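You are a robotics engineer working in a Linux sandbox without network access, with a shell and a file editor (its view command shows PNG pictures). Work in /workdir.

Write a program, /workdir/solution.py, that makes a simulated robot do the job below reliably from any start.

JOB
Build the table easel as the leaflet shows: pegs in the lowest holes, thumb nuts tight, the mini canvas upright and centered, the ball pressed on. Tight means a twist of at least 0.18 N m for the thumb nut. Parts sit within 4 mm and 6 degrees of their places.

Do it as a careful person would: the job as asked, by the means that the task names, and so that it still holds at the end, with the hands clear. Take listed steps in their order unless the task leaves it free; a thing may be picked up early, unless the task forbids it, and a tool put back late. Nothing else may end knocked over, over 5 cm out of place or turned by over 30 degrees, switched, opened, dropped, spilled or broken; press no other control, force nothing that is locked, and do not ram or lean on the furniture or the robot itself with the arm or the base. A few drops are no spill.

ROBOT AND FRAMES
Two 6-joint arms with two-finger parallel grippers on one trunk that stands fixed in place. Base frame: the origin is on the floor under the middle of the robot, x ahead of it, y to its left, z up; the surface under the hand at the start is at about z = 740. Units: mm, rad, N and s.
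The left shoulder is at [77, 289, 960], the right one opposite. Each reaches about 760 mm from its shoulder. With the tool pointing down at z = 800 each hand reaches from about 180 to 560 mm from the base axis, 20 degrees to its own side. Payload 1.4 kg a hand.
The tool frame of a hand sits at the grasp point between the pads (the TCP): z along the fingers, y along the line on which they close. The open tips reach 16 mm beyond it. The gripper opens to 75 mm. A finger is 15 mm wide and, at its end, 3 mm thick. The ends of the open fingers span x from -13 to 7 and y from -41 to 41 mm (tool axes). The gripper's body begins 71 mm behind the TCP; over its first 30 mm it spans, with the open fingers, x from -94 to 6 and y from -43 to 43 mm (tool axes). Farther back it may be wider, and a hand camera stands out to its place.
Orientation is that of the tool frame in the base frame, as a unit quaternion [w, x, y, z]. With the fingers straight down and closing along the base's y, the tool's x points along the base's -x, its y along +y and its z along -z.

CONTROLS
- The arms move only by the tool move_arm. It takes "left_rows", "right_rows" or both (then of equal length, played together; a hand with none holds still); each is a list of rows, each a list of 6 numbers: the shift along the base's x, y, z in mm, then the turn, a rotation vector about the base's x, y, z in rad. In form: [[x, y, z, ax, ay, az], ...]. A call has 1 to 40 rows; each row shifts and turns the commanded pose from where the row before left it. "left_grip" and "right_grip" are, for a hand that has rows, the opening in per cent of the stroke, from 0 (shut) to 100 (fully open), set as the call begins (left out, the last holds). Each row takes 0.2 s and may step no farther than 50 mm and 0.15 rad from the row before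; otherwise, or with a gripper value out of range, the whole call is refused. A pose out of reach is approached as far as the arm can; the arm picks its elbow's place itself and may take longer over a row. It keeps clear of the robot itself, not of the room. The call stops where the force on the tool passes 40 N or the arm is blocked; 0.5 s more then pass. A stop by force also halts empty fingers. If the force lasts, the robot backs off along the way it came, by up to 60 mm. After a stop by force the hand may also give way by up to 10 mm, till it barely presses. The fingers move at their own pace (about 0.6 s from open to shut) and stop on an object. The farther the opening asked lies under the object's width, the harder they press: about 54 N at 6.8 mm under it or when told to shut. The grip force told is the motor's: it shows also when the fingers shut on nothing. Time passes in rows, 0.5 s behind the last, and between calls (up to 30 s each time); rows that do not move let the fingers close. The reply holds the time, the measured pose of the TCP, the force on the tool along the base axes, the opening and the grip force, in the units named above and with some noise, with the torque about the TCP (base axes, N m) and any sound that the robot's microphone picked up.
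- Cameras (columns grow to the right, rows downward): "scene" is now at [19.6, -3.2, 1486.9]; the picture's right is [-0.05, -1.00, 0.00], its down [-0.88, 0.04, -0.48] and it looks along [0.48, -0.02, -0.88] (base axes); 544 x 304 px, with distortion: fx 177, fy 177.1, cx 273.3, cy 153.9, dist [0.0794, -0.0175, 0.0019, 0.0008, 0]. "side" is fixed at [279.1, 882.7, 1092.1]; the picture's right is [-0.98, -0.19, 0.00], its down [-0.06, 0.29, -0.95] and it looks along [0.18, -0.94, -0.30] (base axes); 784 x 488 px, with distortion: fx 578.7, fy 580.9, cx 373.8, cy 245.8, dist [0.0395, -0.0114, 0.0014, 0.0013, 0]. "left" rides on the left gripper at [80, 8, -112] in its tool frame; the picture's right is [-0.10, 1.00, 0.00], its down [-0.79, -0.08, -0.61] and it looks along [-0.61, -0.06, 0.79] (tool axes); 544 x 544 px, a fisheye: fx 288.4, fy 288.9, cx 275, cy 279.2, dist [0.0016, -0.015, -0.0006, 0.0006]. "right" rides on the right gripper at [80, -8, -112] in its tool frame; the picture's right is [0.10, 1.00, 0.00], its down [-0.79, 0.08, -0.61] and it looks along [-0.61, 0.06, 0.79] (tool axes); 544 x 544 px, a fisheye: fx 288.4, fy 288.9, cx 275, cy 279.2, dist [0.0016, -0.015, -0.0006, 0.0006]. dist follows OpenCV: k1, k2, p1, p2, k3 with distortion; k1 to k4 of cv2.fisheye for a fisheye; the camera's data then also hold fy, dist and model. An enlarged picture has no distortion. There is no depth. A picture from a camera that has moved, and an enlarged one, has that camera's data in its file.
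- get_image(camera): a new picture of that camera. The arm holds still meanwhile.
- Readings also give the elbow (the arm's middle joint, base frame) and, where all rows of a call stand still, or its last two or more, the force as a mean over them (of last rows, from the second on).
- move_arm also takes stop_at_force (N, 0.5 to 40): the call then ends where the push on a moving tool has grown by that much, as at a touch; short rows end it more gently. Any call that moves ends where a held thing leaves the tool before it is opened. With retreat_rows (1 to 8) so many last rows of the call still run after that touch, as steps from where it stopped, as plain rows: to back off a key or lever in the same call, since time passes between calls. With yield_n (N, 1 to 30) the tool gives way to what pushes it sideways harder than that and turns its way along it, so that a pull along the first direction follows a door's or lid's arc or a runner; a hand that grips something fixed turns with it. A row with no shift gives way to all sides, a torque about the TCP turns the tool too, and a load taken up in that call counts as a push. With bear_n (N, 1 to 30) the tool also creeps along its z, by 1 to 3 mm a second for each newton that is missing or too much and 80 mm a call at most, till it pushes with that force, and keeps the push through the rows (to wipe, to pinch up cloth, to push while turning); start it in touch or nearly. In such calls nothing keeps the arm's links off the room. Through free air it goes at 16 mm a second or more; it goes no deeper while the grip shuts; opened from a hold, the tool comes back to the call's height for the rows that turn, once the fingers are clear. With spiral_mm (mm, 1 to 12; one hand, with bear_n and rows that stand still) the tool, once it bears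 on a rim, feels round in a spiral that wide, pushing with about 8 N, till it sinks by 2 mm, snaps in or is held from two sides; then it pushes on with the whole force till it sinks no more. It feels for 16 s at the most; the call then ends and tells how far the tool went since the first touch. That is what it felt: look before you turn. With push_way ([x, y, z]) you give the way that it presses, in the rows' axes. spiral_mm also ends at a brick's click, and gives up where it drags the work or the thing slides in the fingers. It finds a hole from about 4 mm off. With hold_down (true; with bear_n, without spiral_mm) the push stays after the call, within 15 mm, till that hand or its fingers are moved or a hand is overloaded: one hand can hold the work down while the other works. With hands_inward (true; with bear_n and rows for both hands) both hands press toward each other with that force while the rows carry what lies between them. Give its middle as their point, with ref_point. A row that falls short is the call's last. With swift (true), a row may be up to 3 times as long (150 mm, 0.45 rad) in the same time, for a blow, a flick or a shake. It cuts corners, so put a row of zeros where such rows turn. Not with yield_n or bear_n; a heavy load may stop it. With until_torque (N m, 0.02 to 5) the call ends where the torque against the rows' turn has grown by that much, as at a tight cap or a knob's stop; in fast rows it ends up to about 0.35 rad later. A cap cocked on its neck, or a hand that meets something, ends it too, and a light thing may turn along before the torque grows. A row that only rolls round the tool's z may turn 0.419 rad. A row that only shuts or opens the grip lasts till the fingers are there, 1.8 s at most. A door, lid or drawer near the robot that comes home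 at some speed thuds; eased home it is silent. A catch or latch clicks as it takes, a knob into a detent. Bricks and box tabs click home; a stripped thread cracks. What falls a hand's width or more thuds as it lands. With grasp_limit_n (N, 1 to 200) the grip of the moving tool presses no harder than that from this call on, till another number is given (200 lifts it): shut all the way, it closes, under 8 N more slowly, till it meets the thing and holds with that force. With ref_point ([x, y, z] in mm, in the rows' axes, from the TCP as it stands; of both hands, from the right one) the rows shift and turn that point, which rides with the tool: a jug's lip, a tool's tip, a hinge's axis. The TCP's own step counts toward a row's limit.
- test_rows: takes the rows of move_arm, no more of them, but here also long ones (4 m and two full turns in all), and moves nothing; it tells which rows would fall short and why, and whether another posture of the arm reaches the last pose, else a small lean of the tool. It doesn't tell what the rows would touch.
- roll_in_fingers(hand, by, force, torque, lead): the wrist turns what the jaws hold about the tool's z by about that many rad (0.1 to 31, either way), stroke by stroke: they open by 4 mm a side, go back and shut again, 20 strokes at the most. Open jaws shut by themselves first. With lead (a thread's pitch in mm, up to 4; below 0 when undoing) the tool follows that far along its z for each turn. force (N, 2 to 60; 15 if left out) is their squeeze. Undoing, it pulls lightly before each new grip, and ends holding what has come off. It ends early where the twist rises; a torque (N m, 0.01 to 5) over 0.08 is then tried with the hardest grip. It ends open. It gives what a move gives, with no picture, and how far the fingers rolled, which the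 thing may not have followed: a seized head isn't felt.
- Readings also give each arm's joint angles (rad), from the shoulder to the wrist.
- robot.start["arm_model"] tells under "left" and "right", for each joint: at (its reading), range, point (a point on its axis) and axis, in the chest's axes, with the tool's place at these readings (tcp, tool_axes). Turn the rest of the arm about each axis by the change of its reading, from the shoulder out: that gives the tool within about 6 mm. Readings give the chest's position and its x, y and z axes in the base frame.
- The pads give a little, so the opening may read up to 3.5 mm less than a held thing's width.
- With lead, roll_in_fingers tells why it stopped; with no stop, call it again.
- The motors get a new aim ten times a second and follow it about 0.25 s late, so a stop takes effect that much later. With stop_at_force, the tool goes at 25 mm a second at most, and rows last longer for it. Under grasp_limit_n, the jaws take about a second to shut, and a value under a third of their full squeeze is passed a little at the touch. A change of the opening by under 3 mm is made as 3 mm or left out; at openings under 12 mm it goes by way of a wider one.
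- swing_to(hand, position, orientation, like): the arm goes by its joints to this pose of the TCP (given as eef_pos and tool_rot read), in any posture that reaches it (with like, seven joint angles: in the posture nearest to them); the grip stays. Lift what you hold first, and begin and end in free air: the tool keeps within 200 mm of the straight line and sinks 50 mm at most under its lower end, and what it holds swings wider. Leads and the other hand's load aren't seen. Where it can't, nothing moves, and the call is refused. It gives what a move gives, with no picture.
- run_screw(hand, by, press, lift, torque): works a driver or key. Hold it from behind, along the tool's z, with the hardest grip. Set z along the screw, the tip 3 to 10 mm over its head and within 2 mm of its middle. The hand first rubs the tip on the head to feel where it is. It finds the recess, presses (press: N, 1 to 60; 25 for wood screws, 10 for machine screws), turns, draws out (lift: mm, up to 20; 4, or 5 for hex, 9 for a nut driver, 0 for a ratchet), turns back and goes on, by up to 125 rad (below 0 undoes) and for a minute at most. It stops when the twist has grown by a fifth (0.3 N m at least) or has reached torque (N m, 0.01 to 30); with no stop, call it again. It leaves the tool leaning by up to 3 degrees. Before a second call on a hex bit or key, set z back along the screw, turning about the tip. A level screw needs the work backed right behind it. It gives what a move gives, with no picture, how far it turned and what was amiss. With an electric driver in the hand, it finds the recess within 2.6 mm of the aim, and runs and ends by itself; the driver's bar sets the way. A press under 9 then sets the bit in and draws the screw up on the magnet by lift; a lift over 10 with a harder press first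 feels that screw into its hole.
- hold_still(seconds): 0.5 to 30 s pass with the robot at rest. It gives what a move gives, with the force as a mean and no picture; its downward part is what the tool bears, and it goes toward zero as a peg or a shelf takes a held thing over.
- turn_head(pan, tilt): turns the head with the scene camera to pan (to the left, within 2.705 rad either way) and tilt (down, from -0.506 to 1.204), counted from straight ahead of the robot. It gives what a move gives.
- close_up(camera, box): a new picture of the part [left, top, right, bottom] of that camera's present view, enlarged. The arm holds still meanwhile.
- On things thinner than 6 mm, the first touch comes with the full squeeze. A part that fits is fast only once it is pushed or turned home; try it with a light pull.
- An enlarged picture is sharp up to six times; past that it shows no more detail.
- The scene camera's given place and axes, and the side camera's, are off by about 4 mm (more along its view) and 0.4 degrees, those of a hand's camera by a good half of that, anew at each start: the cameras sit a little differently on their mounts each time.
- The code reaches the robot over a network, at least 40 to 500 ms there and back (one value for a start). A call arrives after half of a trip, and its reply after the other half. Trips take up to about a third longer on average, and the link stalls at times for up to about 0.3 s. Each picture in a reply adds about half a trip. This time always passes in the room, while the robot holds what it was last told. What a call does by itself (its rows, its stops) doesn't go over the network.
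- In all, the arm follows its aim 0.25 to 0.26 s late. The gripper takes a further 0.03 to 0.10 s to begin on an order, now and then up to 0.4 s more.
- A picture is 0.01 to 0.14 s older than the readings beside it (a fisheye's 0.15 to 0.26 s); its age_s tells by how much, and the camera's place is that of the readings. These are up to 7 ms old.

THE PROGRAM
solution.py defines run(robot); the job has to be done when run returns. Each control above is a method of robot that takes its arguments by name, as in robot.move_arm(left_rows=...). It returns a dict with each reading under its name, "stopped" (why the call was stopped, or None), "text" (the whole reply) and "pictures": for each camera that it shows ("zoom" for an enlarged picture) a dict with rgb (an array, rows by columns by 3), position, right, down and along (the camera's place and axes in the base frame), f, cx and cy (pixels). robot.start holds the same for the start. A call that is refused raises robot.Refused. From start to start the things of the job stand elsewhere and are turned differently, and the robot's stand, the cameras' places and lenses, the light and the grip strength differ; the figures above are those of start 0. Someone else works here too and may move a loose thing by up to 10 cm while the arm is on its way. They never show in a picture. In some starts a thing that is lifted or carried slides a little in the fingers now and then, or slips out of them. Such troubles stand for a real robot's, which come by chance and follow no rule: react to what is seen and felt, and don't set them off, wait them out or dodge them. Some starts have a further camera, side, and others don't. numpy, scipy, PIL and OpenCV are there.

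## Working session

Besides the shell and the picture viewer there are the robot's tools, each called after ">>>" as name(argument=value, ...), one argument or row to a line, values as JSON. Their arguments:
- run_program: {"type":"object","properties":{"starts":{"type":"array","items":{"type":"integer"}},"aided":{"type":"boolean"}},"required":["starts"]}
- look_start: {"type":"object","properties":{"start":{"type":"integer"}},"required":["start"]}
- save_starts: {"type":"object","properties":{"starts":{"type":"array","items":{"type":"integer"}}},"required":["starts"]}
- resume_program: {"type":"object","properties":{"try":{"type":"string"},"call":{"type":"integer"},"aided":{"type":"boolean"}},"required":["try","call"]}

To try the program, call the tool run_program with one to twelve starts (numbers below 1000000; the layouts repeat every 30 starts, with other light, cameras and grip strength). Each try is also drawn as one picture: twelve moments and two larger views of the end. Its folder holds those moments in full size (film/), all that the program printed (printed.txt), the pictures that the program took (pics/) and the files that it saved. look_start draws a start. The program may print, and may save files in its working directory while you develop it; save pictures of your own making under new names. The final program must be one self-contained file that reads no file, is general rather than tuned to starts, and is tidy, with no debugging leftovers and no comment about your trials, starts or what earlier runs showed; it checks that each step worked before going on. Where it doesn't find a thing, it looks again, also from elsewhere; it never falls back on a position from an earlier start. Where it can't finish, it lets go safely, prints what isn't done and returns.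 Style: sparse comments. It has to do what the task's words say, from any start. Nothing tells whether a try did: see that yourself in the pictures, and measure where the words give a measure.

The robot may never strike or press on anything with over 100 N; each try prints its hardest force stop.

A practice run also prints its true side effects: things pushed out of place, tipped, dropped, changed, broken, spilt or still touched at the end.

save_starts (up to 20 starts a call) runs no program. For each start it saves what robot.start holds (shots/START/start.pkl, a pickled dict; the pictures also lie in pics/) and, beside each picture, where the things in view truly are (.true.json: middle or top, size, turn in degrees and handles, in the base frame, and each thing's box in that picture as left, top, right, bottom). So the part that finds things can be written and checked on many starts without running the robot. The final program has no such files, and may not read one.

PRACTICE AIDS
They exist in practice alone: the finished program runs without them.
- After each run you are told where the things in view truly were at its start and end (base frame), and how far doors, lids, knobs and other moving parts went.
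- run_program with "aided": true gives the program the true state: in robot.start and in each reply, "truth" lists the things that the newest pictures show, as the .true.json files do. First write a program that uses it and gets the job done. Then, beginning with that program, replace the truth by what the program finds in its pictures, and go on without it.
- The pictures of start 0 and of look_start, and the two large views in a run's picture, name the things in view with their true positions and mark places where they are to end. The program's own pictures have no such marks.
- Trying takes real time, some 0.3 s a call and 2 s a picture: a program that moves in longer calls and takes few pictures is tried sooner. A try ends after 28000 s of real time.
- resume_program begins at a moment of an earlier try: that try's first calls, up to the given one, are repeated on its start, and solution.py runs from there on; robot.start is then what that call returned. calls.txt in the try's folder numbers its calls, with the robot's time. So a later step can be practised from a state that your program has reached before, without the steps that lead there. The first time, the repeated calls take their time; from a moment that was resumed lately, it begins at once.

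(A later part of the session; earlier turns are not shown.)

View /workdir/runs/002_start0/pics/001_zoom.png

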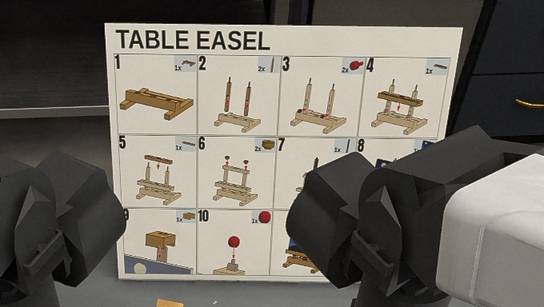

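View /workdir/runs/002_start0/pics/002_zoom.png

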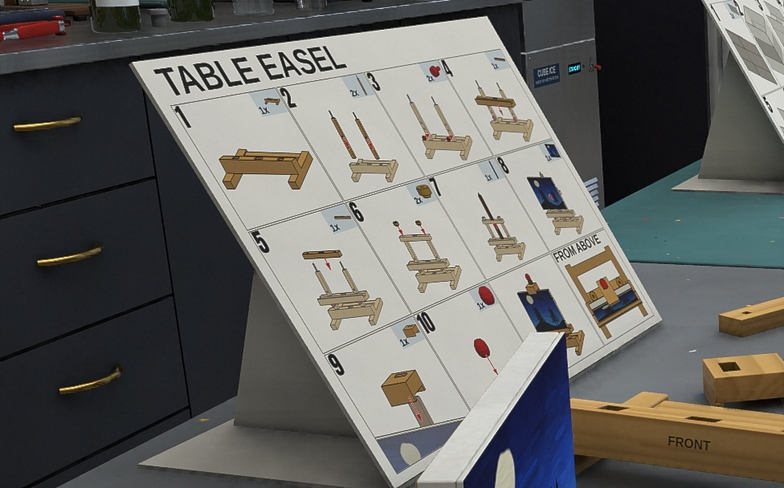

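View /workdir/runs/002_start0/pics/003_zoom.png

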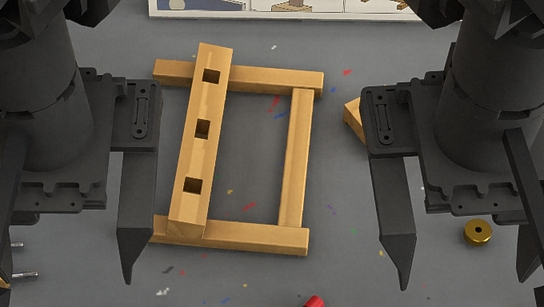

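View /workdir/runs/002_start0/pics/004_zoom.png

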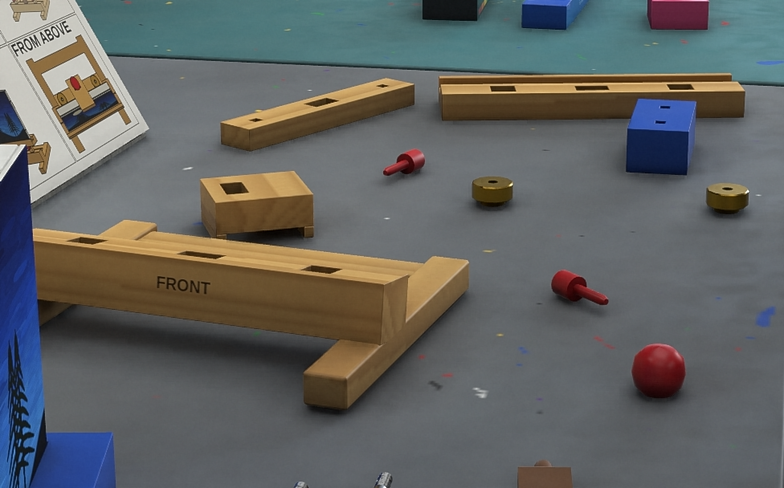

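View /workdir/runs/002_start0/pics/005_zoom.png

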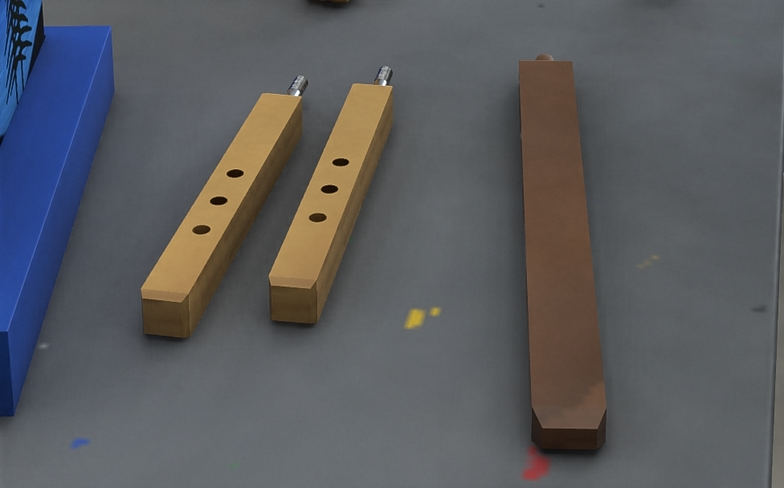

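View /workdir/runs/002_start0/film.png

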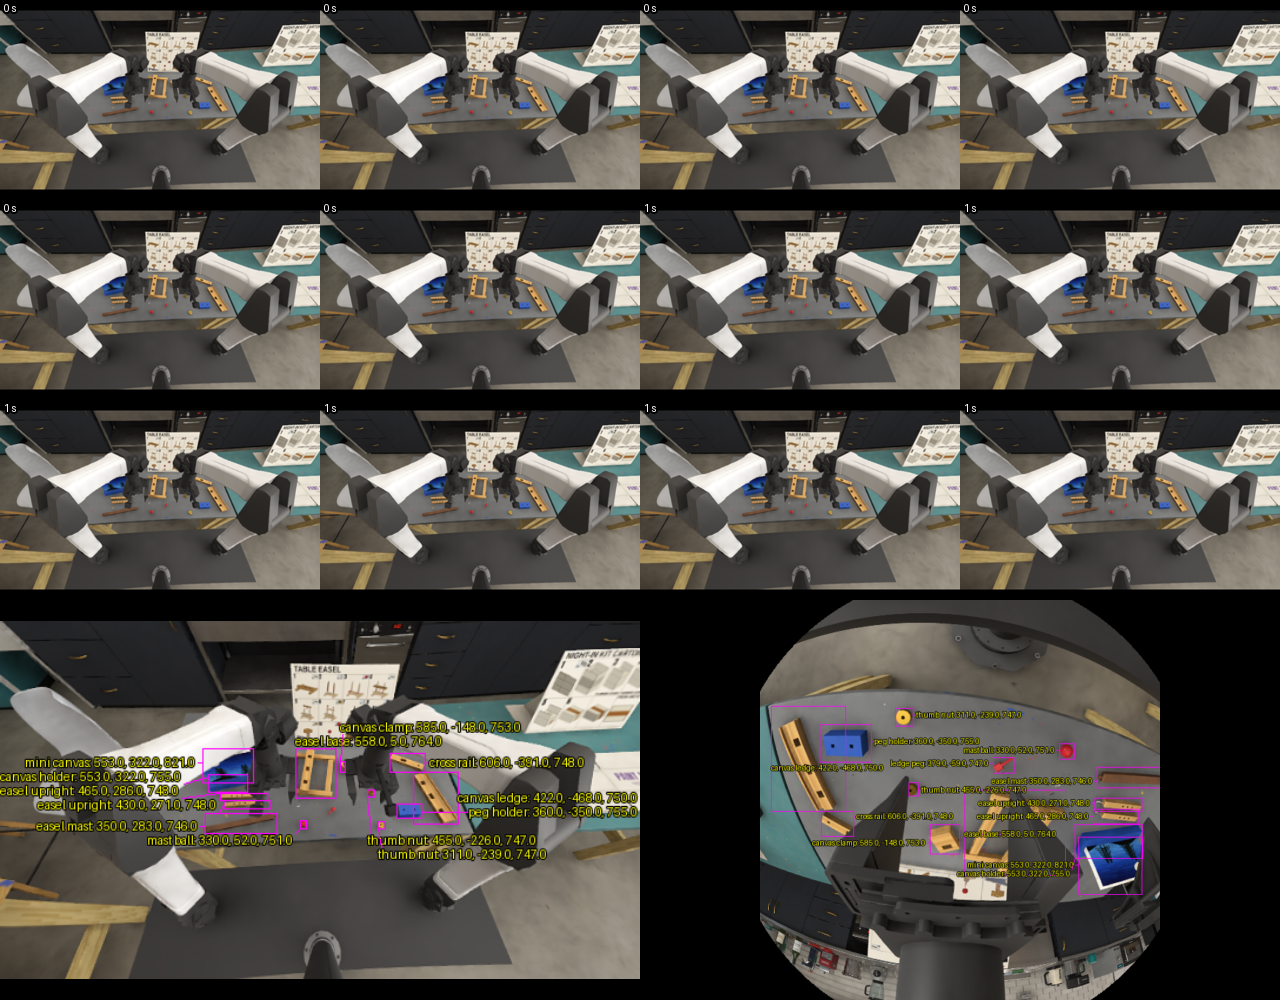

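```bash
cd /workdir; ls shots/0 shots/0/pics; cat shots/0/pics/000_scene.true.json | head -c 2500; echo; python3 - <<'EOF'
import pickle, json, glob, os
for s in range(20):
    d = pickle.load(open(f'shots/{s}/start.pkl','rb'))
    things={}
    for f in glob.glob(f'shots/{s}/pics/*.true.json'):
        j=json.load(open(f))
        L = j if isinstance(j,list) else j.get('things',j)
        for t in L:
            things[(t['name'],tuple(t['centre']))]=t
    print('START',s, list(d['pictures'].keys()), d['left_eef_pos'], d['right_eef_pos'], d['chest position'], d['head pan, tilt'])
    for k,t in sorted(things.items()):
        print('   ',t['name'],t['centre'],t['size'],t['yaw'],t['tilt'])
EOF
```

```text
shots/0:
pics
start.pkl

shots/0/pics:
000_left.json
000_left.png
000_left.true.json
000_right.json
000_right.png
000_right.true.json
000_scene.json
000_scene.png
000_scene.true.json
000_side.json
000_side.png
000_side.true.json
{"time_s": 0.0, "things": [{"name": "easel base", "centre": [558.0, 5.0, 764.0], "size": [210.0, 175.0, 48.0], "yaw": 171.0, "tilt": 0, "foot_top_z": [740.0, 788.0], "box": [251, 108, 285, 150]}, {"name": "easel upright", "centre": [430.0, 271.0, 748.0], "size": [16.0, 16.0, 176.0], "yaw": 2.0, "tilt": 90, "foot_top_z": [740.0, 756.0], "box": [190, 152, 229, 159]}, {"name": "ledge peg", "centre": [523.0, -274.0, 747.0], "size": [14.0, 14.0, 38.0], "yaw": -21.0, "tilt": 90, "foot_top_z": [740.0, 754.0]}, {"name": "easel upright", "centre": [465.0, 286.0, 748.0], "size": [16.0, 16.0, 176.0], "yaw": 0.0, "tilt": 90, "foot_top_z": [740.0, 756.0], "box": [187, 146, 227, 152]}, {"name": "ledge peg", "centre": [379.0, -59.0, 747.0], "size": [14.0, 14.0, 38.0], "yaw": 47.0, "tilt": 90, "foot_top_z": [740.0, 754.0]}, {"name": "canvas ledge", "centre": [422.0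, -468.0, 750.0], "size": [220.0, 56.0, 20.0], "yaw": 13.0, "tilt": 0, "foot_top_z": [740.0, 760.0], "box": [351, 128, 389, 172]}, {"name": "cross rail", "centre": [606.0, -391.0, 748.0], "size": [170.0, 29.0, 16.0], "yaw": -120.0, "tilt": 0, "foot_top_z": [740.0, 756.0], "box": [331, 112, 361, 128]}, {"name": "easel mast", "centre": [350.0, 283.0, 746.0], "size": [22.0, 12.0, 256.0], "yaw": 9.0, "tilt": 90, "foot_top_z": [740.0, 752.0], "box": [174, 163, 235, 180]}, {"name": "mini canvas", "centre": [553.0, 322.0, 821.0], "size": [200.0, 150.0, 18.0], "yaw": -78.0, "tilt": 90, "foot_top_z": [746.0, 896.0], "box": [172, 108, 215, 137]}, {"name": "canvas clamp", "centre": [585.0, -148.0, 753.0], "size": [50.0, 58.0, 27.0], "yaw": -62.0, "tilt": 0, "foot_top_z": [740.0, 767.0], "box": [289, 119, 293, 128]}, {"name": "thumb nut", "centre": [455.0, -226.0, 747.0], "size": [26.0, 26.0, 14.0], "yaw": 110.0, "tilt": 0, "foot_top_z": [740.0, 754.0], "box": [312, 143, 318, 149]}, {"name": "thumb nut", "centre": [311.0, -239.0, 747.0], "size": [26.0, 26.0, 14.0], "yaw": -123.0, "tilt": 0, "foot_top_z": [740.0, 754.0], "box": [321, 170, 327, 176]}, {"name": "mast ball", "centre": [330.0, 52.0, 751.0], "size": [26.0, 26.0, 23.0], "yaw": 50.0, "tilt": 0, "foot_top_z": [740.0, 763.0], "box": [255, 169, 260, 176]}, {"name": "peg holder", "centre": [360.0, -350.0, 755.0], "size": [80.0, 40.0, 30.0], "yaw": -90.0, "tilt": 0, "foot_top_z": [740.0, 770.0], "box": [337, 155, 358, 167]}, {"name": "canvas holder", "centre": [553.0, 322.0, 755.0], "size": [220.0, 70.0, 30.0], "yaw": -78.0, "tilt": 0, "foot_top_z": [740.0, 770.0], "box
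START 0 ['scene', 'right', 'left', 'side'] [315.3, 112.8, 971.6] [299.4, -147.9, 971.7] [0.2, 0.1, 960.0] [-0.049, 1.07]
    canvas clamp [585.0, -148.0, 753.0] [50.0, 58.0, 27.0] -62.0 0
    canvas holder [553.0, 322.0, 755.0] [220.0, 70.0, 30.0] -78.0 0
    canvas ledge [422.0, -468.0, 750.0] [220.0, 56.0, 20.0] 13.0 0
    cross rail [606.0, -391.0, 748.0] [170.0, 29.0, 16.0] -120.0 0
    easel base [558.0, 5.0, 764.0] [210.0, 175.0, 48.0] 171.0 0
    easel mast [350.0, 283.0, 746.0] [22.0, 12.0, 256.0] 9.0 90
    easel upright [430.0, 271.0, 748.0] [16.0, 16.0, 176.0] 2.0 90
    easel upright [465.0, 286.0, 748.0] [16.0, 16.0, 176.0] 0.0 90
    ledge peg [379.0, -59.0, 747.0] [14.0, 14.0, 38.0] 47.0 90
    ledge peg [523.0, -274.0, 747.0] [14.0, 14.0, 38.0] -21.0 90
    mast ball [330.0, 52.0, 751.0] [26.0, 26.0, 23.0] 50.0 0
    mini canvas [553.0, 322.0, 821.0] [200.0, 150.0, 18.0] -78.0 90
    peg holder [360.0, -350.0, 755.0] [80.0, 40.0, 30.0] -90.0 0
    thumb nut [311.0, -239.0, 747.0] [26.0, 26.0, 14.0] -123.0 0
    thumb nut [455.0, -226.0, 747.0] [26.0, 26.0, 14.0] 110.0 0
START 1 ['scene', 'right', 'left', 'side'] [299.6, 148.4, 971.6] [315.3, -110.2, 972.1] [-0.1, 0.1, 960.0] [0.169, 0.99]
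    canvas clamp [723.0, 56.0, 753.0] [50.0, 58.0, 27.0] -112.0 0
    canvas ledge [574.0, -83.0, 750.0] [220.0, 56.0, 20.0] 20.0 0
    cross rail [549.0, -243.0, 748.0] [170.0, 29.0, 16.0] 17.0 0
    easel base [551.0, 133.0, 764.0] [210.0, 175.0, 48.0] 5.0 0
    easel mast [378.0, 291.0, 746.0] [22.0, 12.0, 256.0] 0.0 90
    easel upright [451.0, 337.0, 748.0] [16.0, 16.0, 176.0] 12.0 90
    easel upright [566.0, 399.0, 748.0] [16.0, 16.0, 176.0] -11.0 90
    ledge peg [378.0, 53.0, 747.0] [14.0, 14.0, 38.0] -51.0 90
    ledge peg [392.0, -389.0, 747.0] [14.0, 14.0, 38.0] -2.0 90
    mast ball [729.0, -206.0, 751.0] [26.0, 26.0, 23.0] -16.0 0
    mini canvas [738.0, 366.0, 821.0] [200.0, 150.0, 18.0] -99.0 90
    peg holder [410.0, -300.0, 755.0] [80.0, 40.0, 30.0] -90.0 0
    thumb nut [420.0, -159.0, 747.0] [26.0, 26.0, 14.0] 130.0 0
    thumb nut [494.0, -326.0, 747.0] [26.0, 26.0, 14.0] -168.0 0
START 2 ['scene', 'right', 'left', 'side'] [253.7, 100.3, 1010.0] [312.6, -117.7, 972.2] [-0.1, -0.1, 960.0] [0.223, 1.063]
    canvas clamp [296.0, -123.0, 753.0] [50.0, 58.0, 27.0] -178.0 0
    canvas ledge [533.0, -52.0, 750.0] [220.0, 56.0, 20.0] 3.0 0
    cross rail [580.0, -152.0, 748.0] [170.0, 29.0, 16.0] -13.0 0
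    easel base [517.0, 110.0, 764.0] [210.0, 175.0, 48.0] -87.0 0
    easel mast [347.0, 341.0, 746.0] [22.0, 12.0, 256.0] -3.0 90
    easel upright [418.0, 458.0, 748.0] [16.0, 16.0, 176.0] -3.0 90
    easel upright [565.0, 392.0, 748.0] [16.0, 16.0, 176.0] -6.0 90
    ledge peg [388.0, -104.0, 747.0] [14.0, 14.0, 38.0] 152.0 90
    ledge peg [440.0, -213.0, 747.0] [14.0, 14.0, 38.0] 76.0 90
    mast ball [523.0, -291.0, 751.0] [26.0, 26.0, 23.0] -48.0 0
    mini canvas [721.0, 381.0, 821.0] [200.0, 150.0, 18.0] -85.0 90
    peg holder [360.0, -250.0, 755.0] [80.0, 40.0, 30.0] -90.0 0
    thumb nut [362.0, -43.0, 747.0] [26.0, 26.0, 14.0] -45.0 0
    thumb nut [468.0, -362.0, 747.0] [26.0, 26.0, 14.0] -4.0 0
START 3 ['scene', 'right', 'left', 'side'] [315.5, 110.4, 971.7] [301.4, -143.4, 971.6] [0.1, 0.0, 960.0] [0.234, 1.023]
    canvas clamp [589.0, -83.0, 753.0] [50.0, 58.0, 27.0] 146.0 0
    canvas ledge [410.0, -91.0, 750.0] [220.0, 56.0, 20.0] 179.0 0
    cross rail [527.0, -323.0, 748.0] [170.0, 29.0, 16.0] 169.0 0
    easel base [486.0, 133.0, 764.0] [210.0, 175.0, 48.0] -156.0 0
    easel mast [302.0, 467.0, 746.0] [22.0, 12.0, 256.0] 3.0 90
    easel upright [363.0, 415.0, 748.0] [16.0, 16.0, 176.0] 0.0 90
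    easel upright [436.0, 426.0, 748.0] [16.0, 16.0, 176.0] 24.0 90
    ledge peg [395.0, -169.0, 747.0] [14.0, 14.0, 38.0] 33.0 90
    ledge peg [492.0, -24.0, 747.0] [14.0, 14.0, 38.0] -146.0 90
    mast ball [389.0, -232.0, 751.0] [26.0, 26.0, 23.0] 161.0 0
    mini canvas [600.0, 466.0, 821.0] [200.0, 150.0, 18.0] -121.0 90
    peg holder [310.0, -200.0, 755.0] [80.0, 40.0, 30.0] -90.0 0
    thumb nut [311.0, -10.0, 747.0] [26.0, 26.0, 14.0] 108.0 0
    thumb nut [445.0, -241.0, 747.0] [26.0, 26.0, 14.0] -155.0 0
START 4 ['scene', 'right', 'left', 'side'] [337.7, 205.4, 971.7] [291.9, -414.7, 970.5] [-0.0, 0.0, 960.1] [0.302, 0.97]
    canvas clamp [604.0, -155.0, 753.0] [50.0, 58.0, 27.0] 76.0 0
    canvas ledge [332.0, 25.0, 750.0] [220.0, 56.0, 20.0] -91.0 0
    cross rail [476.0, 38.0, 748.0] [170.0, 29.0, 16.0] -20.0 0
    easel base [564.0, 191.0, 764.0] [210.0, 175.0, 48.0] -1.0 0
    easel mast [368.0, 565.0, 746.0] [22.0, 12.0, 256.0] 1.0 90
    easel upright [441.0, 514.0, 748.0] [16.0, 16.0, 176.0] 10.0 90
    easel upright [504.0, 469.0, 748.0] [16.0, 16.0, 176.0] -1.0 90
    ledge peg [305.0, -113.0, 747.0] [14.0, 14.0, 38.0] -107.0 90
    ledge peg [318.0, 257.0, 747.0] [14.0, 14.0, 38.0] 81.0 90
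    mast ball [540.0, -67.0, 751.0] [26.0, 26.0, 23.0] -75.0 0
    mini canvas [652.0, 497.0, 821.0] [200.0, 150.0, 18.0] -114.0 90
    peg holder [360.0, -150.0, 755.0] [80.0, 40.0, 30.0] -90.0 0
    thumb nut [432.0, -110.0, 747.0] [26.0, 26.0, 14.0] 76.0 0
    thumb nut [584.0, -246.0, 747.0] [26.0, 26.0, 14.0] 10.0 0
    varnish jar [380.0, -690.0, 760.0] [44.0, 44.0, 41.0] -90.0 0
    wine charm box [380.0, -590.0, 753.0] [60.0, 50.0, 26.0] -82.0 0
START 5 ['scene', 'right', 'left', 'side'] [293.6, 158.7, 1002.3] [316.8, -105.4, 971.9] [-0.1, 0.1, 959.8] [0.525, 1.161]
    canvas clamp [297.0, -127.0, 753.0] [50.0, 58.0, 27.0] -4.0 0
    canvas ledge [472.0, -24.0, 750.0] [220.0, 56.0, 20.0] 2.0 0
    cross rail [481.0, -147.0, 748.0] [170.0, 29.0, 16.0] 5.0 0
    easel base [536.0, 175.0, 764.0] [210.0, 175.0, 48.0] 61.0 0
    easel mast [337.0, 494.0, 746.0] [22.0, 12.0, 256.0] 2.0 90
    easel upright [392.0, 445.0, 748.0] [16.0, 16.0, 176.0] -10.0 90
    easel upright [457.0, 476.0, 748.0] [16.0, 16.0, 176.0] 1.0 90
    ledge peg [315.0, 114.0, 747.0] [14.0, 14.0, 38.0] 146.0 90
    ledge peg [371.0, 83.0, 747.0] [14.0, 14.0, 38.0] 152.0 90
    mast ball [620.0, -64.0, 751.0] [26.0, 26.0, 23.0] -145.0 0
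    mini canvas [611.0, 493.0, 821.0] [200.0, 150.0, 18.0] -63.0 90
    peg holder [360.0, -200.0, 755.0] [80.0, 40.0, 30.0] -90.0 0
    thumb nut [480.0, -233.0, 747.0] [26.0, 26.0, 14.0] -147.0 0
    thumb nut [618.0, -210.0, 747.0] [26.0, 26.0, 14.0] 117.0 0
START 6 ['scene', 'right', 'left', 'side'] [320.8, 232.5, 1023.9] [279.5, -432.9, 968.2] [-0.0, -0.1, 959.9] [0.03, 1.002]
    canvas clamp [665.0, -205.0, 753.0] [50.0, 58.0, 27.0] -130.0 0
    canvas ledge [523.0, 4.0, 750.0] [220.0, 56.0, 20.0] -1.0 0
    cross rail [538.0, -120.0, 748.0] [170.0, 29.0, 16.0] -6.0 0
    easel base [547.0, 183.0, 764.0] [210.0, 175.0, 48.0] 2.0 0
    easel mast [397.0, 387.0, 746.0] [22.0, 12.0, 256.0] -3.0 90
    easel upright [468.0, 400.0, 748.0] [16.0, 16.0, 176.0] 5.0 90
    easel upright [515.0, 436.0, 748.0] [16.0, 16.0, 176.0] 0.0 90
    ledge peg [367.0, 24.0, 747.0] [14.0, 14.0, 38.0] 24.0 90
    ledge peg [493.0, -357.0, 747.0] [14.0, 14.0, 38.0] -157.0 90
    mast ball [358.0, -62.0, 751.0] [26.0, 26.0, 23.0] 40.0 0
    mini canvas [614.0, 456.0, 821.0] [200.0, 150.0, 18.0] -71.0 90
    peg holder [410.0, -200.0, 755.0] [80.0, 40.0, 30.0] -90.0 0
    thumb nut [589.0, -60.0, 747.0] [26.0, 26.0, 14.0] 115.0 0
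    thumb nut [684.0, -13.0, 747.0] [26.0, 26.0, 14.0] -173.0 0
    varnish jar [430.0, -740.0, 760.0] [44.0, 44.0, 41.0] -90.0 0
    wine charm box [430.0, -640.0, 753.0] [60.0, 50.0, 26.0] -82.0 0
START 7 ['scene', 'right', 'left', 'side'] [300.1, 256.0, 971.9] [294.5, -404.7, 969.3] [0.0, -0.1, 959.9] [0.653, 1.058]
    canvas clamp [522.0, -37.0, 753.0] [50.0, 58.0, 27.0] -139.0 0
    canvas holder [510.0, 468.0, 755.0] [220.0, 70.0, 30.0] -108.0 0
    canvas ledge [289.0, 128.0, 750.0] [220.0, 56.0, 20.0] 85.0 0
    cross rail [357.0, -28.0, 748.0] [170.0, 29.0, 16.0] -7.0 0
    easel base [488.0, 184.0, 764.0] [210.0, 175.0, 48.0] -138.0 0
    easel mast [292.0, 498.0, 746.0] [22.0, 12.0, 256.0] 4.0 90
    easel upright [347.0, 457.0, 748.0] [16.0, 16.0, 176.0] 3.0 90
    easel upright [410.0, 448.0, 748.0] [16.0, 16.0, 176.0] -5.0 90
    ledge peg [422.0, -200.0, 747.0] [14.0, 14.0, 38.0] 87.0 90
    ledge peg [445.0, -118.0, 747.0] [14.0, 14.0, 38.0] -41.0 90
    mast ball [612.0, -5.0, 751.0] [26.0, 26.0, 23.0] -87.0 0
    mini canvas [510.0, 468.0, 821.0] [200.0, 150.0, 18.0] -108.0 90
    peg holder [310.0, -200.0, 755.0] [80.0, 40.0, 30.0] -90.0 0
    thumb nut [267.0, -126.0, 747.0] [26.0, 26.0, 14.0] 54.0 0
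    thumb nut [618.0, -75.0, 747.0] [26.0, 26.0, 14.0] -154.0 0
    wine charm box [330.0, -640.0, 753.0] [60.0, 50.0, 26.0] -82.0 0
START 8 ['scene', 'right', 'left', 'side'] [330.7, 217.7, 971.8] [322.3, -90.8, 971.9] [-0.0, -0.1, 960.1] [0.239, 1.07]
    canvas clamp [517.0, -300.0, 753.0] [50.0, 58.0, 27.0] 179.0 0
    canvas holder [583.0, 366.0, 755.0] [220.0, 70.0, 30.0] -84.0 0
    canvas ledge [347.0, -32.0, 750.0] [220.0, 56.0, 20.0] 173.0 0
    cross rail [285.0, -159.0, 748.0] [170.0, 29.0, 16.0] -6.0 0
    easel base [336.0, 140.0, 764.0] [210.0, 175.0, 48.0] -171.0 0
    easel mast [236.0, 415.0, 746.0] [22.0, 12.0, 256.0] -4.0 90
    easel upright [283.0, 445.0, 748.0] [16.0, 16.0, 176.0] -1.0 90
    easel upright [360.0, 410.0, 748.0] [16.0, 16.0, 176.0] -24.0 90
    leaflet [735.0, -76.0, 873.0] [420.0, 193.0, 265.0] -94.0 0
    ledge peg [188.0, 57.0, 747.0] [14.0, 14.0, 38.0] 15.0 90
    ledge peg [397.0, -271.0, 747.0] [14.0, 14.0, 38.0] -88.0 90
    mast ball [516.0, 10.0, 751.0] [26.0, 26.0, 23.0] 67.0 0
    mini canvas [582.0, 366.0, 821.0] [200.0, 150.0, 18.0] -84.0 90
    peg holder [260.0, -250.0, 755.0] [80.0, 40.0, 30.0] -90.0 0
    thumb nut [315.0, -395.0, 747.0] [26.0, 26.0, 14.0] 10.0 0
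    thumb nut [581.0, -156.0, 747.0] [26.0, 26.0, 14.0] 120.0 0
START 9 ['scene', 'right', 'left', 'side'] [304.2, 250.6, 972.3] [301.7, -389.9, 968.9] [-0.1, 0.1, 960.0] [0.405, 1.131]
    canvas clamp [363.0, -250.0, 753.0] [50.0, 58.0, 27.0] -109.0 0
    canvas ledge [430.0, 24.0, 750.0] [220.0, 56.0, 20.0] -167.0 0
    cross rail [435.0, -72.0, 748.0] [170.0, 29.0, 16.0] 178.0 0
    easel base [402.0, 237.0, 764.0] [210.0, 175.0, 48.0] -124.0 0
    easel mast [329.0, 561.0, 746.0] [22.0, 12.0, 256.0] 1.0 90
    easel upright [407.0, 483.0, 748.0] [16.0, 16.0, 176.0] 9.0 90
    easel upright [498.0, 482.0, 748.0] [16.0, 16.0, 176.0] -1.0 90
    ledge peg [312.0, -65.0, 747.0] [14.0, 14.0, 38.0] 113.0 90
    ledge peg [618.0, -171.0, 747.0] [14.0, 14.0, 38.0] -94.0 90
    mast ball [645.0, 244.0, 751.0] [26.0, 26.0, 23.0] 34.0 0
    mini canvas [678.0, 510.0, 821.0] [200.0, 150.0, 18.0] -118.0 90
    peg holder [360.0, -150.0, 755.0] [80.0, 40.0, 30.0] -90.0 0
    thumb nut [629.0, 191.0, 747.0] [26.0, 26.0, 14.0] -11.0 0
    thumb nut [650.0, -69.0, 747.0] [26.0, 26.0, 14.0] -12.0 0
    varnish jar [380.0, -690.0, 760.0] [44.0, 44.0, 41.0] -90.0 0
    wine charm box [380.0, -590.0, 753.0] [60.0, 50.0, 26.0] -82.0 0
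START 10 ['scene', 'right', 'left', 'side'] [296.0, 156.5, 972.2] [258.4, -460.4, 1013.4] [0.0, 0.0, 960.2] [0.009, 1.061]
    canvas clamp [590.0, -251.0, 753.0] [50.0, 58.0, 27.0] -103.0 0
    canvas holder [538.0, 400.0, 755.0] [220.0, 70.0, 30.0] -73.0 0
    canvas ledge [434.0, -95.0, 750.0] [220.0, 56.0, 20.0] -175.0 0
    cross rail [415.0, -197.0, 748.0] [170.0, 29.0, 16.0] 20.0 0
    easel base [433.0, 93.0, 764.0] [210.0, 175.0, 48.0] 96.0 0
    easel mast [270.0, 386.0, 746.0] [22.0, 12.0, 256.0] 4.0 90
    easel upright [342.0, 311.0, 748.0] [16.0, 16.0, 176.0] -6.0 90
    easel upright [430.0, 380.0, 748.0] [16.0, 16.0, 176.0] -10.0 90
    ledge peg [339.0, -432.0, 747.0] [14.0, 14.0, 38.0] 65.0 90
    ledge peg [605.0, -144.0, 747.0] [14.0, 14.0, 38.0] 116.0 90
    mast ball [276.0, -135.0, 751.0] [26.0, 26.0, 23.0] -45.0 0
    mini canvas [537.0, 400.0, 821.0] [200.0, 150.0, 18.0] -73.0 90
    peg holder [310.0, -300.0, 755.0] [80.0, 40.0, 30.0] -90.0 0
    thumb nut [257.0, 40.0, 747.0] [26.0, 26.0, 14.0] 44.0 0
    thumb nut [437.0, -277.0, 747.0] [26.0, 26.0, 14.0] 96.0 0
    wine charm box [330.0, -740.0, 753.0] [60.0, 50.0, 26.0] -82.0 0
START 11 ['scene', 'right', 'left', 'side'] [287.5, 171.2, 992.7] [263.3, -73.2, 972.0] [0.0, -0.1, 960.0] [0.255, 1.066]
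    canvas clamp [370.0, -265.0, 753.0] [50.0, 58.0, 27.0] -46.0 0
    canvas ledge [500.0, -259.0, 750.0] [220.0, 56.0, 20.0] 97.0 0
    cross rail [411.0, -17.0, 748.0] [170.0, 29.0, 16.0] -122.0 0
    easel base [438.0, 226.0, 764.0] [210.0, 175.0, 48.0] 170.0 0
    easel mast [231.0, 456.0, 746.0] [22.0, 12.0, 256.0] -5.0 90
    easel upright [313.0, 470.0, 748.0] [16.0, 16.0, 176.0] 5.0 90
    easel upright [434.0, 480.0, 748.0] [16.0, 16.0, 176.0] 1.0 90
    ledge peg [294.0, -24.0, 747.0] [14.0, 14.0, 38.0] 115.0 90
    ledge peg [394.0, -135.0, 747.0] [14.0, 14.0, 38.0] -50.0 90
    mast ball [260.0, -276.0, 751.0] [26.0, 26.0, 23.0] -13.0 0
    mini canvas [508.0, 489.0, 821.0] [200.0, 150.0, 18.0] -91.0 90
    peg holder [260.0, -200.0, 755.0] [80.0, 40.0, 30.0] -90.0 0
    thumb nut [510.0, 75.0, 747.0] [26.0, 26.0, 14.0] -35.0 0
    thumb nut [528.0, 1.0, 747.0] [26.0, 26.0, 14.0] -12.0 0
START 12 ['scene', 'right', 'left', 'side'] [279.3, 278.2, 971.9] [301.7, -388.8, 967.4] [0.2, 0.0, 960.0] [0.26, 1.122]
    brush box [390.0, -630.0, 751.0] [180.0, 40.0, 22.0] -92.0 0
    canvas clamp [427.0, -247.0, 753.0] [50.0, 58.0, 27.0] -10.0 0
    canvas ledge [332.0, 21.0, 750.0] [220.0, 56.0, 20.0] -8.0 0
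    cross rail [363.0, -66.0, 748.0] [170.0, 29.0, 16.0] 3.0 0
    easel base [377.0, 220.0, 764.0] [210.0, 175.0, 48.0] 46.0 0
    easel mast [244.0, 558.0, 746.0] [22.0, 12.0, 256.0] 5.0 90
    easel upright [335.0, 497.0, 748.0] [16.0, 16.0, 176.0] -10.0 90
    easel upright [402.0, 545.0, 748.0] [16.0, 16.0, 176.0] 0.0 90
    ledge peg [547.0, -42.0, 747.0] [14.0, 14.0, 38.0] -144.0 90
    ledge peg [556.0, 23.0, 747.0] [14.0, 14.0, 38.0] 123.0 90
    mast ball [564.0, 209.0, 751.0] [26.0, 26.0, 23.0] 98.0 0
    mini canvas [591.0, 535.0, 821.0] [200.0, 150.0, 18.0] -82.0 90
    peg holder [260.0, -150.0, 755.0] [80.0, 40.0, 30.0] -90.0 0
    thumb nut [276.0, -236.0, 747.0] [26.0, 26.0, 14.0] 165.0 0
    thumb nut [404.0, -172.0, 747.0] [26.0, 26.0, 14.0] 134.0 0
    wine charm box [280.0, -590.0, 753.0] [60.0, 50.0, 26.0] -82.0 0
START 13 ['scene', 'right', 'left', 'side'] [281.2, 436.0, 970.7] [341.1, -198.1, 971.9] [0.2, 0.0, 960.2] [0.14, 1.066]
    canvas clamp [464.0, -453.0, 753.0] [50.0, 58.0, 27.0] 108.0 0
    canvas ledge [401.0, -102.0, 750.0] [220.0, 56.0, 20.0] 170.0 0
    cross rail [415.0, -211.0, 748.0] [170.0, 29.0, 16.0] -4.0 0
    easel base [476.0, 112.0, 764.0] [210.0, 175.0, 48.0] -170.0 0
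    easel mast [320.0, 405.0, 746.0] [22.0, 12.0, 256.0] -1.0 90
    easel upright [467.0, 340.0, 748.0] [16.0, 16.0, 176.0] -4.0 90
    easel upright [533.0, 412.0, 748.0] [16.0, 16.0, 176.0] 17.0 90
    ledge peg [508.0, -366.0, 747.0] [14.0, 14.0, 38.0] 38.0 90
    ledge peg [685.0, -170.0, 747.0] [14.0, 14.0, 38.0] -130.0 90
    mast ball [460.0, -290.0, 751.0] [26.0, 26.0, 23.0] -18.0 0
    mini canvas [709.0, 358.0, 821.0] [200.0, 150.0, 18.0] -102.0 90
    peg holder [360.0, -300.0, 755.0] [80.0, 40.0, 30.0] -90.0 0
    thumb nut [587.0, -151.0, 747.0] [26.0, 26.0, 14.0] -22.0 0
    thumb nut [707.0, -331.0, 747.0] [26.0, 26.0, 14.0] -30.0 0
START 14 ['scene', 'right', 'left', 'side'] [303.6, 140.6, 971.6] [300.0, -147.0, 972.0] [0.1, 0.2, 960.2] [-0.04, 0.963]
    canvas clamp [478.0, -299.0, 753.0] [50.0, 58.0, 27.0] 30.0 0
    canvas holder [551.0, 408.0, 755.0] [220.0, 70.0, 30.0] -115.0 0
    canvas ledge [496.0, -55.0, 750.0] [220.0, 56.0, 20.0] -176.0 0
    cross rail [337.0, -167.0, 748.0] [170.0, 29.0, 16.0] -21.0 0
    easel base [485.0, 133.0, 764.0] [210.0, 175.0, 48.0] -7.0 0
    easel mast [282.0, 288.0, 746.0] [22.0, 12.0, 256.0] 9.0 90
    easel upright [360.0, 394.0, 748.0] [16.0, 16.0, 176.0] -13.0 90
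    easel upright [413.0, 347.0, 748.0] [16.0, 16.0, 176.0] 1.0 90
    ledge peg [353.0, -443.0, 747.0] [14.0, 14.0, 38.0] 66.0 90
    ledge peg [377.0, -371.0, 747.0] [14.0, 14.0, 38.0] -136.0 90
    mast ball [517.0, -177.0, 751.0] [26.0, 26.0, 23.0] -44.0 0
    mini canvas [550.0, 408.0, 821.0] [200.0, 150.0, 18.0] -115.0 90
    peg holder [310.0, -300.0, 755.0] [80.0, 40.0, 30.0] -90.0 0
    thumb nut [387.0, -301.0, 747.0] [26.0, 26.0, 14.0] 143.0 0
    thumb nut [554.0, -356.0, 747.0] [26.0, 26.0, 14.0] 65.0 0
START 15 ['scene', 'right', 'left', 'side'] [298.8, 257.1, 1002.5] [265.4, -65.8, 971.9] [0.0, 0.2, 959.9] [0.112, 1.126]
    canvas clamp [582.0, 138.0, 753.0] [50.0, 58.0, 27.0] 82.0 0
    canvas holder [578.0, 428.0, 755.0] [220.0, 70.0, 30.0] -109.0 0
    canvas ledge [379.0, 32.0, 750.0] [220.0, 56.0, 20.0] 11.0 0
    cross rail [559.0, -227.0, 748.0] [170.0, 29.0, 16.0] -113.0 0
    easel base [370.0, 235.0, 764.0] [210.0, 175.0, 48.0] -169.0 0
    easel mast [286.0, 540.0, 746.0] [22.0, 12.0, 256.0] -13.0 90
    easel upright [374.0, 481.0, 748.0] [16.0, 16.0, 176.0] -4.0 90
    easel upright [454.0, 516.0, 748.0] [16.0, 16.0, 176.0] 14.0 90
    ledge peg [528.0, 34.0, 747.0] [14.0, 14.0, 38.0] 144.0 90
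    ledge peg [544.0, -110.0, 747.0] [14.0, 14.0, 38.0] -32.0 90
    mast ball [325.0, -234.0, 751.0] [26.0, 26.0, 23.0] 103.0 0
    mini canvas [577.0, 428.0, 821.0] [200.0, 150.0, 18.0] -109.0 90
    peg holder [310.0, -150.0, 755.0] [80.0, 40.0, 30.0] -90.0 0
    thumb nut [242.0, -177.0, 747.0] [26.0, 26.0, 14.0] 7.0 0
    thumb nut [359.0, -73.0, 747.0] [26.0, 26.0, 14.0] -97.0 0
START 16 ['scene', 'right', 'left', 'side'] [233.1, 490.0, 970.6] [283.5, -428.9, 1004.1] [0.1, -0.0, 959.9] [0.407, 1.136]
    canvas clamp [664.0, -65.0, 753.0] [50.0, 58.0, 27.0] -167.0 0
    canvas ledge [452.0, 26.0, 750.0] [220.0, 56.0, 20.0] -4.0 0
    cross rail [518.0, -75.0, 748.0] [170.0, 29.0, 16.0] 23.0 0
    easel base [504.0, 202.0, 764.0] [210.0, 175.0, 48.0] -98.0 0
    easel mast [317.0, 487.0, 746.0] [22.0, 12.0, 256.0] 2.0 90
    easel upright [376.0, 467.0, 748.0] [16.0, 16.0, 176.0] -5.0 90
    easel upright [457.0, 422.0, 748.0] [16.0, 16.0, 176.0] 8.0 90
    ledge peg [368.0, -107.0, 747.0] [14.0, 14.0, 38.0] -74.0 90
    ledge peg [681.0, -245.0, 747.0] [14.0, 14.0, 38.0] -162.0 90
    mast ball [449.0, -218.0, 751.0] [26.0, 26.0, 23.0] -66.0 0
    mini canvas [685.0, 443.0, 821.0] [200.0, 150.0, 18.0] -89.0 90
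    peg holder [360.0, -200.0, 755.0] [80.0, 40.0, 30.0] -90.0 0
    thumb nut [422.0, -313.0, 747.0] [26.0, 26.0, 14.0] -100.0 0
    thumb nut [645.0, 136.0, 747.0] [26.0, 26.0, 14.0] 107.0 0
    varnish jar [380.0, -740.0, 760.0] [44.0, 44.0, 41.0] -90.0 0
    wine charm box [380.0, -640.0, 753.0] [60.0, 50.0, 26.0] -82.0 0
START 17 ['scene', 'right', 'left', 'side'] [262.9, 75.4, 1000.3] [296.1, -153.4, 972.0] [-0.1, -0.1, 959.9] [-0.098, 1.157]
    canvas clamp [526.0, -423.0, 753.0] [50.0, 58.0, 27.0] -173.0 0
    canvas ledge [424.0, -141.0, 750.0] [220.0, 56.0, 20.0] 3.0 0
    cross rail [504.0, -233.0, 748.0] [170.0, 29.0, 16.0] -5.0 0
    easel base [442.0, 79.0, 764.0] [210.0, 175.0, 48.0] 174.0 0
    easel mast [280.0, 235.0, 746.0] [22.0, 12.0, 256.0] -7.0 90
    easel upright [370.0, 305.0, 748.0] [16.0, 16.0, 176.0] 3.0 90
    easel upright [489.0, 337.0, 748.0] [16.0, 16.0, 176.0] -6.0 90
    ledge peg [265.0, -238.0, 747.0] [14.0, 14.0, 38.0] -79.0 90
    ledge peg [334.0, -237.0, 747.0] [14.0, 14.0, 38.0] 32.0 90
    mast ball [289.0, -33.0, 751.0] [26.0, 26.0, 23.0] -128.0 0
    mini canvas [597.0, 306.0, 821.0] [200.0, 150.0, 18.0] -87.0 90
    peg holder [310.0, -350.0, 755.0] [80.0, 40.0, 30.0] -90.0 0
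    thumb nut [417.0, -54.0, 747.0] [26.0, 26.0, 14.0] 104.0 0
    thumb nut [591.0, -104.0, 747.0] [26.0, 26.0, 14.0] -102.0 0
START 18 ['scene', 'right', 'left', 'side'] [324.6, 226.6, 1013.5] [266.7, -60.5, 971.8] [0.0, 0.1, 959.9] [0.426, 1.061]
    canvas clamp [340.0, -278.0, 753.0] [50.0, 58.0, 27.0] -67.0 0
    canvas holder [587.0, 461.0, 755.0] [220.0, 70.0, 30.0] -82.0 0
    canvas ledge [372.0, -12.0, 750.0] [220.0, 56.0, 20.0] 1.0 0
    cross rail [363.0, -102.0, 748.0] [170.0, 29.0, 16.0] 16.0 0
    easel base [452.0, 204.0, 764.0] [210.0, 175.0, 48.0] 26.0 0
    easel mast [233.0, 516.0, 746.0] [22.0, 12.0, 256.0] -14.0 90
    easel upright [323.0, 496.0, 748.0] [16.0, 16.0, 176.0] 6.0 90
    easel upright [427.0, 488.0, 748.0] [16.0, 16.0, 176.0] -6.0 90
    ledge peg [247.0, 133.0, 747.0] [14.0, 14.0, 38.0] 156.0 90
    ledge peg [537.0, -128.0, 747.0] [14.0, 14.0, 38.0] 5.0 90
    mast ball [326.0, -175.0, 751.0] [26.0, 26.0, 23.0] 82.0 0
    mini canvas [586.0, 461.0, 821.0] [200.0, 150.0, 18.0] -82.0 90
    peg holder [260.0, -200.0, 755.0] [80.0, 40.0, 30.0] -90.0 0
    thumb nut [243.0, 53.0, 747.0] [26.0, 26.0, 14.0] -99.0 0
    thumb nut [490.0, -217.0, 747.0] [26.0, 26.0, 14.0] -91.0 0
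START 19 ['scene', 'right', 'left', 'side'] [287.7, 168.9, 1020.1] [313.3, -115.9, 972.2] [0.0, -0.1, 960.1] [0.237, 1.023]
    canvas clamp [420.0, -301.0, 753.0] [50.0, 58.0, 27.0] 165.0 0
    canvas holder [534.0, 418.0, 755.0] [220.0, 70.0, 30.0] -121.0 0
    canvas ledge [516.0, -19.0, 750.0] [220.0, 56.0, 20.0] 7.0 0
    cross rail [389.0, -139.0, 748.0] [170.0, 29.0, 16.0] -3.0 0
    easel base [454.0, 150.0, 764.0] [210.0, 175.0, 48.0] -3.0 0
    easel mast [296.0, 443.0, 746.0] [22.0, 12.0, 256.0] -3.0 90
    easel upright [367.0, 386.0, 748.0] [16.0, 16.0, 176.0] 5.0 90
    easel upright [412.0, 395.0, 748.0] [16.0, 16.0, 176.0] -2.0 90
    ledge peg [310.0, 7.0, 747.0] [14.0, 14.0, 38.0] -16.0 90
    ledge peg [414.0, -367.0, 747.0] [14.0, 14.0, 38.0] -104.0 90
    mast ball [278.0, -60.0, 751.0] [26.0, 26.0, 23.0] -42.0 0
    mini canvas [534.0, 419.0, 821.0] [200.0, 150.0, 18.0] -121.0 90
    peg holder [310.0, -250.0, 755.0] [80.0, 40.0, 30.0] -90.0 0
    thumb nut [338.0, -47.0, 747.0] [26.0, 26.0, 14.0] 156.0 0
    thumb nut [506.0, -241.0, 747.0] [26.0, 26.0, 14.0] -18.0 0
```

```bash
cd /workdir; cat > solution.py <<'EOF'
import numpy as np, pickle
from PIL import Image
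def run(robot):
    s = robot.start
    r = robot.move_arm(left_rows=[[-10,40,10,0,0,0]]*8, right_rows=[[-10,-40,10,0,0,0]]*8)
    print(r['text'], list(r['pictures'].keys()))
    r = robot.get_image(camera='scene')
    print(r.keys())
    ims=[]
    for box in ([243,48,297,78],[283,48,337,78],[245,72,299,102],[283,72,337,102]):
        r = robot.close_up(camera='scene', box=box)
        print(r['text'], {k:v for k,v in r['pictures']['zoom'].items() if k!='rgb'}, r['pictures']['zoom']['rgb'].shape)
    for box in ([90,125,210,200],[150,115,270,190],[120,180,240,255],[190,170,310,245],[150,215,270,290]):
        r = robot.close_up(camera='side', box=box)
EOF
```

```text
(no output)
```

>>> run_program(
  starts=[0],
)

```text
start 0: the program ran to its end; ended at 4 s after 11 calls; force stops 0; side effects: none; picture: runs/003_start0/film.png
truly, at the start (base frame, mm): easel base middle [558.0, 5.0, 764.0], turned 171.0 degrees; easel upright middle [430.0, 271.0, 748.0], turned 2.0 degrees; ledge peg middle [523.0, -274.0, 747.0], turned -21.0 degrees; easel upright middle [465.0, 286.0, 748.0], turned 0.0 degrees; ledge peg middle [379.0, -59.0, 747.0], turned 47.0 degrees; canvas ledge middle [422.0, -468.0, 750.0], turned 13.0 degrees; cross rail middle [606.0, -391.0, 748.0], turned -120.0 degrees; easel mast middle [350.0, 283.0, 746.0], turned 9.0 degrees; mini canvas middle [553.0, 322.0, 821.0], turned -78.0 degrees; canvas clamp middle [585.0, -148.0, 753.0], turned -62.0 degrees; thumb nut middle [455.0, -226.0, 747.0], turned 110.0 degrees; thumb nut middle [311.0, -239.0, 747.0], turned -123.0 degrees; mast ball middle [330.0, 52.0, 751.0], turned 50.0 degrees; peg holder middle [360.0, -350.0, 755.0], turned -90.0 degrees; canvas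 holder middle [553.0, 322.0, 755.0], turned -78.0 degrees
truly, at the end (base frame, mm): easel base middle [558.0, 5.0, 764.0], turned 171.0 degrees; easel upright middle [430.0, 271.0, 748.0], turned 2.0 degrees; ledge peg middle [523.0, -274.0, 747.0], turned -21.0 degrees; easel upright middle [465.0, 286.0, 748.0], turned 0.0 degrees; ledge peg middle [379.0, -59.0, 747.0], turned 47.0 degrees; canvas ledge middle [422.0, -468.0, 750.0], turned 13.0 degrees; cross rail middle [606.0, -391.0, 748.0], turned -120.0 degrees; easel mast middle [350.0, 283.0, 746.0], turned 9.0 degrees; mini canvas middle [553.0, 322.0, 821.0], turned -78.0 degrees; canvas clamp middle [585.0, -148.0, 753.0], turned -62.0 degrees; thumb nut middle [455.0, -226.0, 747.0], turned 110.0 degrees; thumb nut middle [311.0, -239.0, 747.0], turned -123.0 degrees; mast ball middle [330.0, 52.0, 751.0], turned 50.0 degrees; peg holder middle [360.0, -350.0, 755.0], turned -90.0 degrees; canvas holder middle [553.0, 322.0, 755.0], turned -78.0 degrees
time: 2.0
left_eef_pos: [251.9, 365.0, 1033.6]
left_tool_rot: [0.001, -0.002, 1.0, 0.003]
left_wrist_force: [1.5, 0.6, -0.3]
left_wrist_torque: [0.03, -0.02, 0.04]
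left_finger_gap: 75.0
left_gripper_force: 0.0
left_joint angles: [-0.265, -0.089, 0.0, 1.696, 1.531, 1.578, -0.262]
left_elbow: [57.0, 299.0, 1223.0]
left hand out of reach, approached as far as the arm can: row 7 (row 7: joint 4 at its end (1 is at the shoulder); short by 31.0 mm and 0.0 rad)
right_eef_pos: [236.6, -398.9, 1033.2]
right_tool_rot: [0.0, 0.0, 1.0, -0.002]
right_wrist_force: [-1.5, 0.3, 0.0]
right_wrist_torque: [-0.07, -0.01, -0.02]
right_finger_gap: 75.0
right_gripper_force: 0.1
right_joint angles: [-0.419, -0.098, 0.0, 1.707, 1.531, 1.574, -0.419]
right_elbow: [55.0, -298.1, 1223.0]
right hand out of reach, approached as far as the arm can: row 7 (row 7: joint 4 at its end (1 is at the shoulder); short by 33.0 mm and 0.0 rad)
left joints allow a turn about the tool's z of: [0.698, -1.222]
right joints allow a turn about the tool's z of: [1.571, -0.524]
chest position: [0.2, 0.1, 960.0]
chest axes: [[1.0, 0.0, 0.0], [0.0, 1.0, 0.0], [0.0, 0.0, 1.0]]
head pan, tilt: [-0.049, 1.07] []
dict_keys(['stopped', 'text', 'taken', 'pictures'])
10.21 times; it has an f, cx and cy of its own {'position': array([  19.6,   -3.2, 1486.9]), 'right': array([-0.0494, -0.9988,  0.    ]), 'down': array([-0.8763,  0.0433, -0.4798]), 'along': array([ 0.4792, -0.0237, -0.8774]), 'f': 1807.6, 'cx': 305.7, 'cy': 1064.6, 'age_s': 0.02} (307, 544, 3)
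10.29 times; it has an f, cx and cy of its own {'position': array([  19.6,   -3.2, 1486.9]), 'right': array([-0.0494, -0.9988,  0.    ]), 'down': array([-0.8763,  0.0433, -0.4798]), 'along': array([ 0.4792, -0.0237, -0.8774]), 'f': 1820.7, 'cx': -97.5, 'cy': 1068.5, 'age_s': 0.046} (307, 544, 3)
10.15 times; it has an f, cx and cy of its own {'position': array([  19.6,   -3.2, 1486.9]), 'right': array([-0.0494, -0.9988,  0.    ]), 'down': array([-0.8763,  0.0433, -0.4798]), 'along': array([ 0.4792, -0.0237, -0.8774]), 'f': 1797.2, 'cx': 285.2, 'cy': 824.9, 'age_s': 0.039} (307, 544, 3)
10.23 times; it has an f, cx and cy of its own {'position': array([  19.6,   -3.2, 1486.9]), 'right': array([-0.0494, -0.9988,  0.    ]), 'down': array([-0.8763,  0.0433, -0.4798]), 'along': array([ 0.4792, -0.0237, -0.8774]), 'f': 1810.2, 'cx': -97.7, 'cy': 827.8, 'age_s': 0.031} (307, 544, 3)
```

```bash
cd /workdir; mkdir -p tmp; cat > tile.py <<'EOF'
import sys, numpy as np
from PIL import Image
def tile(files, out, cols=2, scale=1.0):
    ims=[Image.open(f).convert('RGB') for f in files]
    ims=[i.resize((int(i.width*scale),int(i.height*scale)),Image.LANCZOS) if scale!=1 else i for i in ims]
    w=max(i.width for i in ims); h=max(i.height for i in ims)
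    rows=(len(ims)+cols-1)//cols
    o=Image.new('RGB',(w*cols,h*rows))
    for k,i in enumerate(ims): o.paste(i,((k%cols)*w,(k//cols)*h))
    o.save(out)
if __name__=='__main__':
    tile(sys.argv[4:], sys.argv[1], int(sys.argv[2]), float(sys.argv[3]))
EOF
ls runs/003_start0/pics; P=runs/003_start0/pics; python3 tile.py tmp/a.png 2 1.3 $P/00[3-6]_zoom.png;  python3 tile.py tmp/b.png 2 1 $P/00[7-9]_zoom.png $P/010_zoom.png
```

```text
000_left.json
000_left.png
000_right.json
000_right.png
000_scene.json
000_scene.png
000_side.json
000_side.png
002_scene.json
002_scene.png
003_zoom.json
003_zoom.png
004_zoom.json
004_zoom.png
005_zoom.json
005_zoom.png
006_zoom.json
006_zoom.png
007_zoom.json
007_zoom.png
008_zoom.json
008_zoom.png
009_zoom.json
009_zoom.png
010_zoom.json
010_zoom.png
011_zoom.json
011_zoom.png
```

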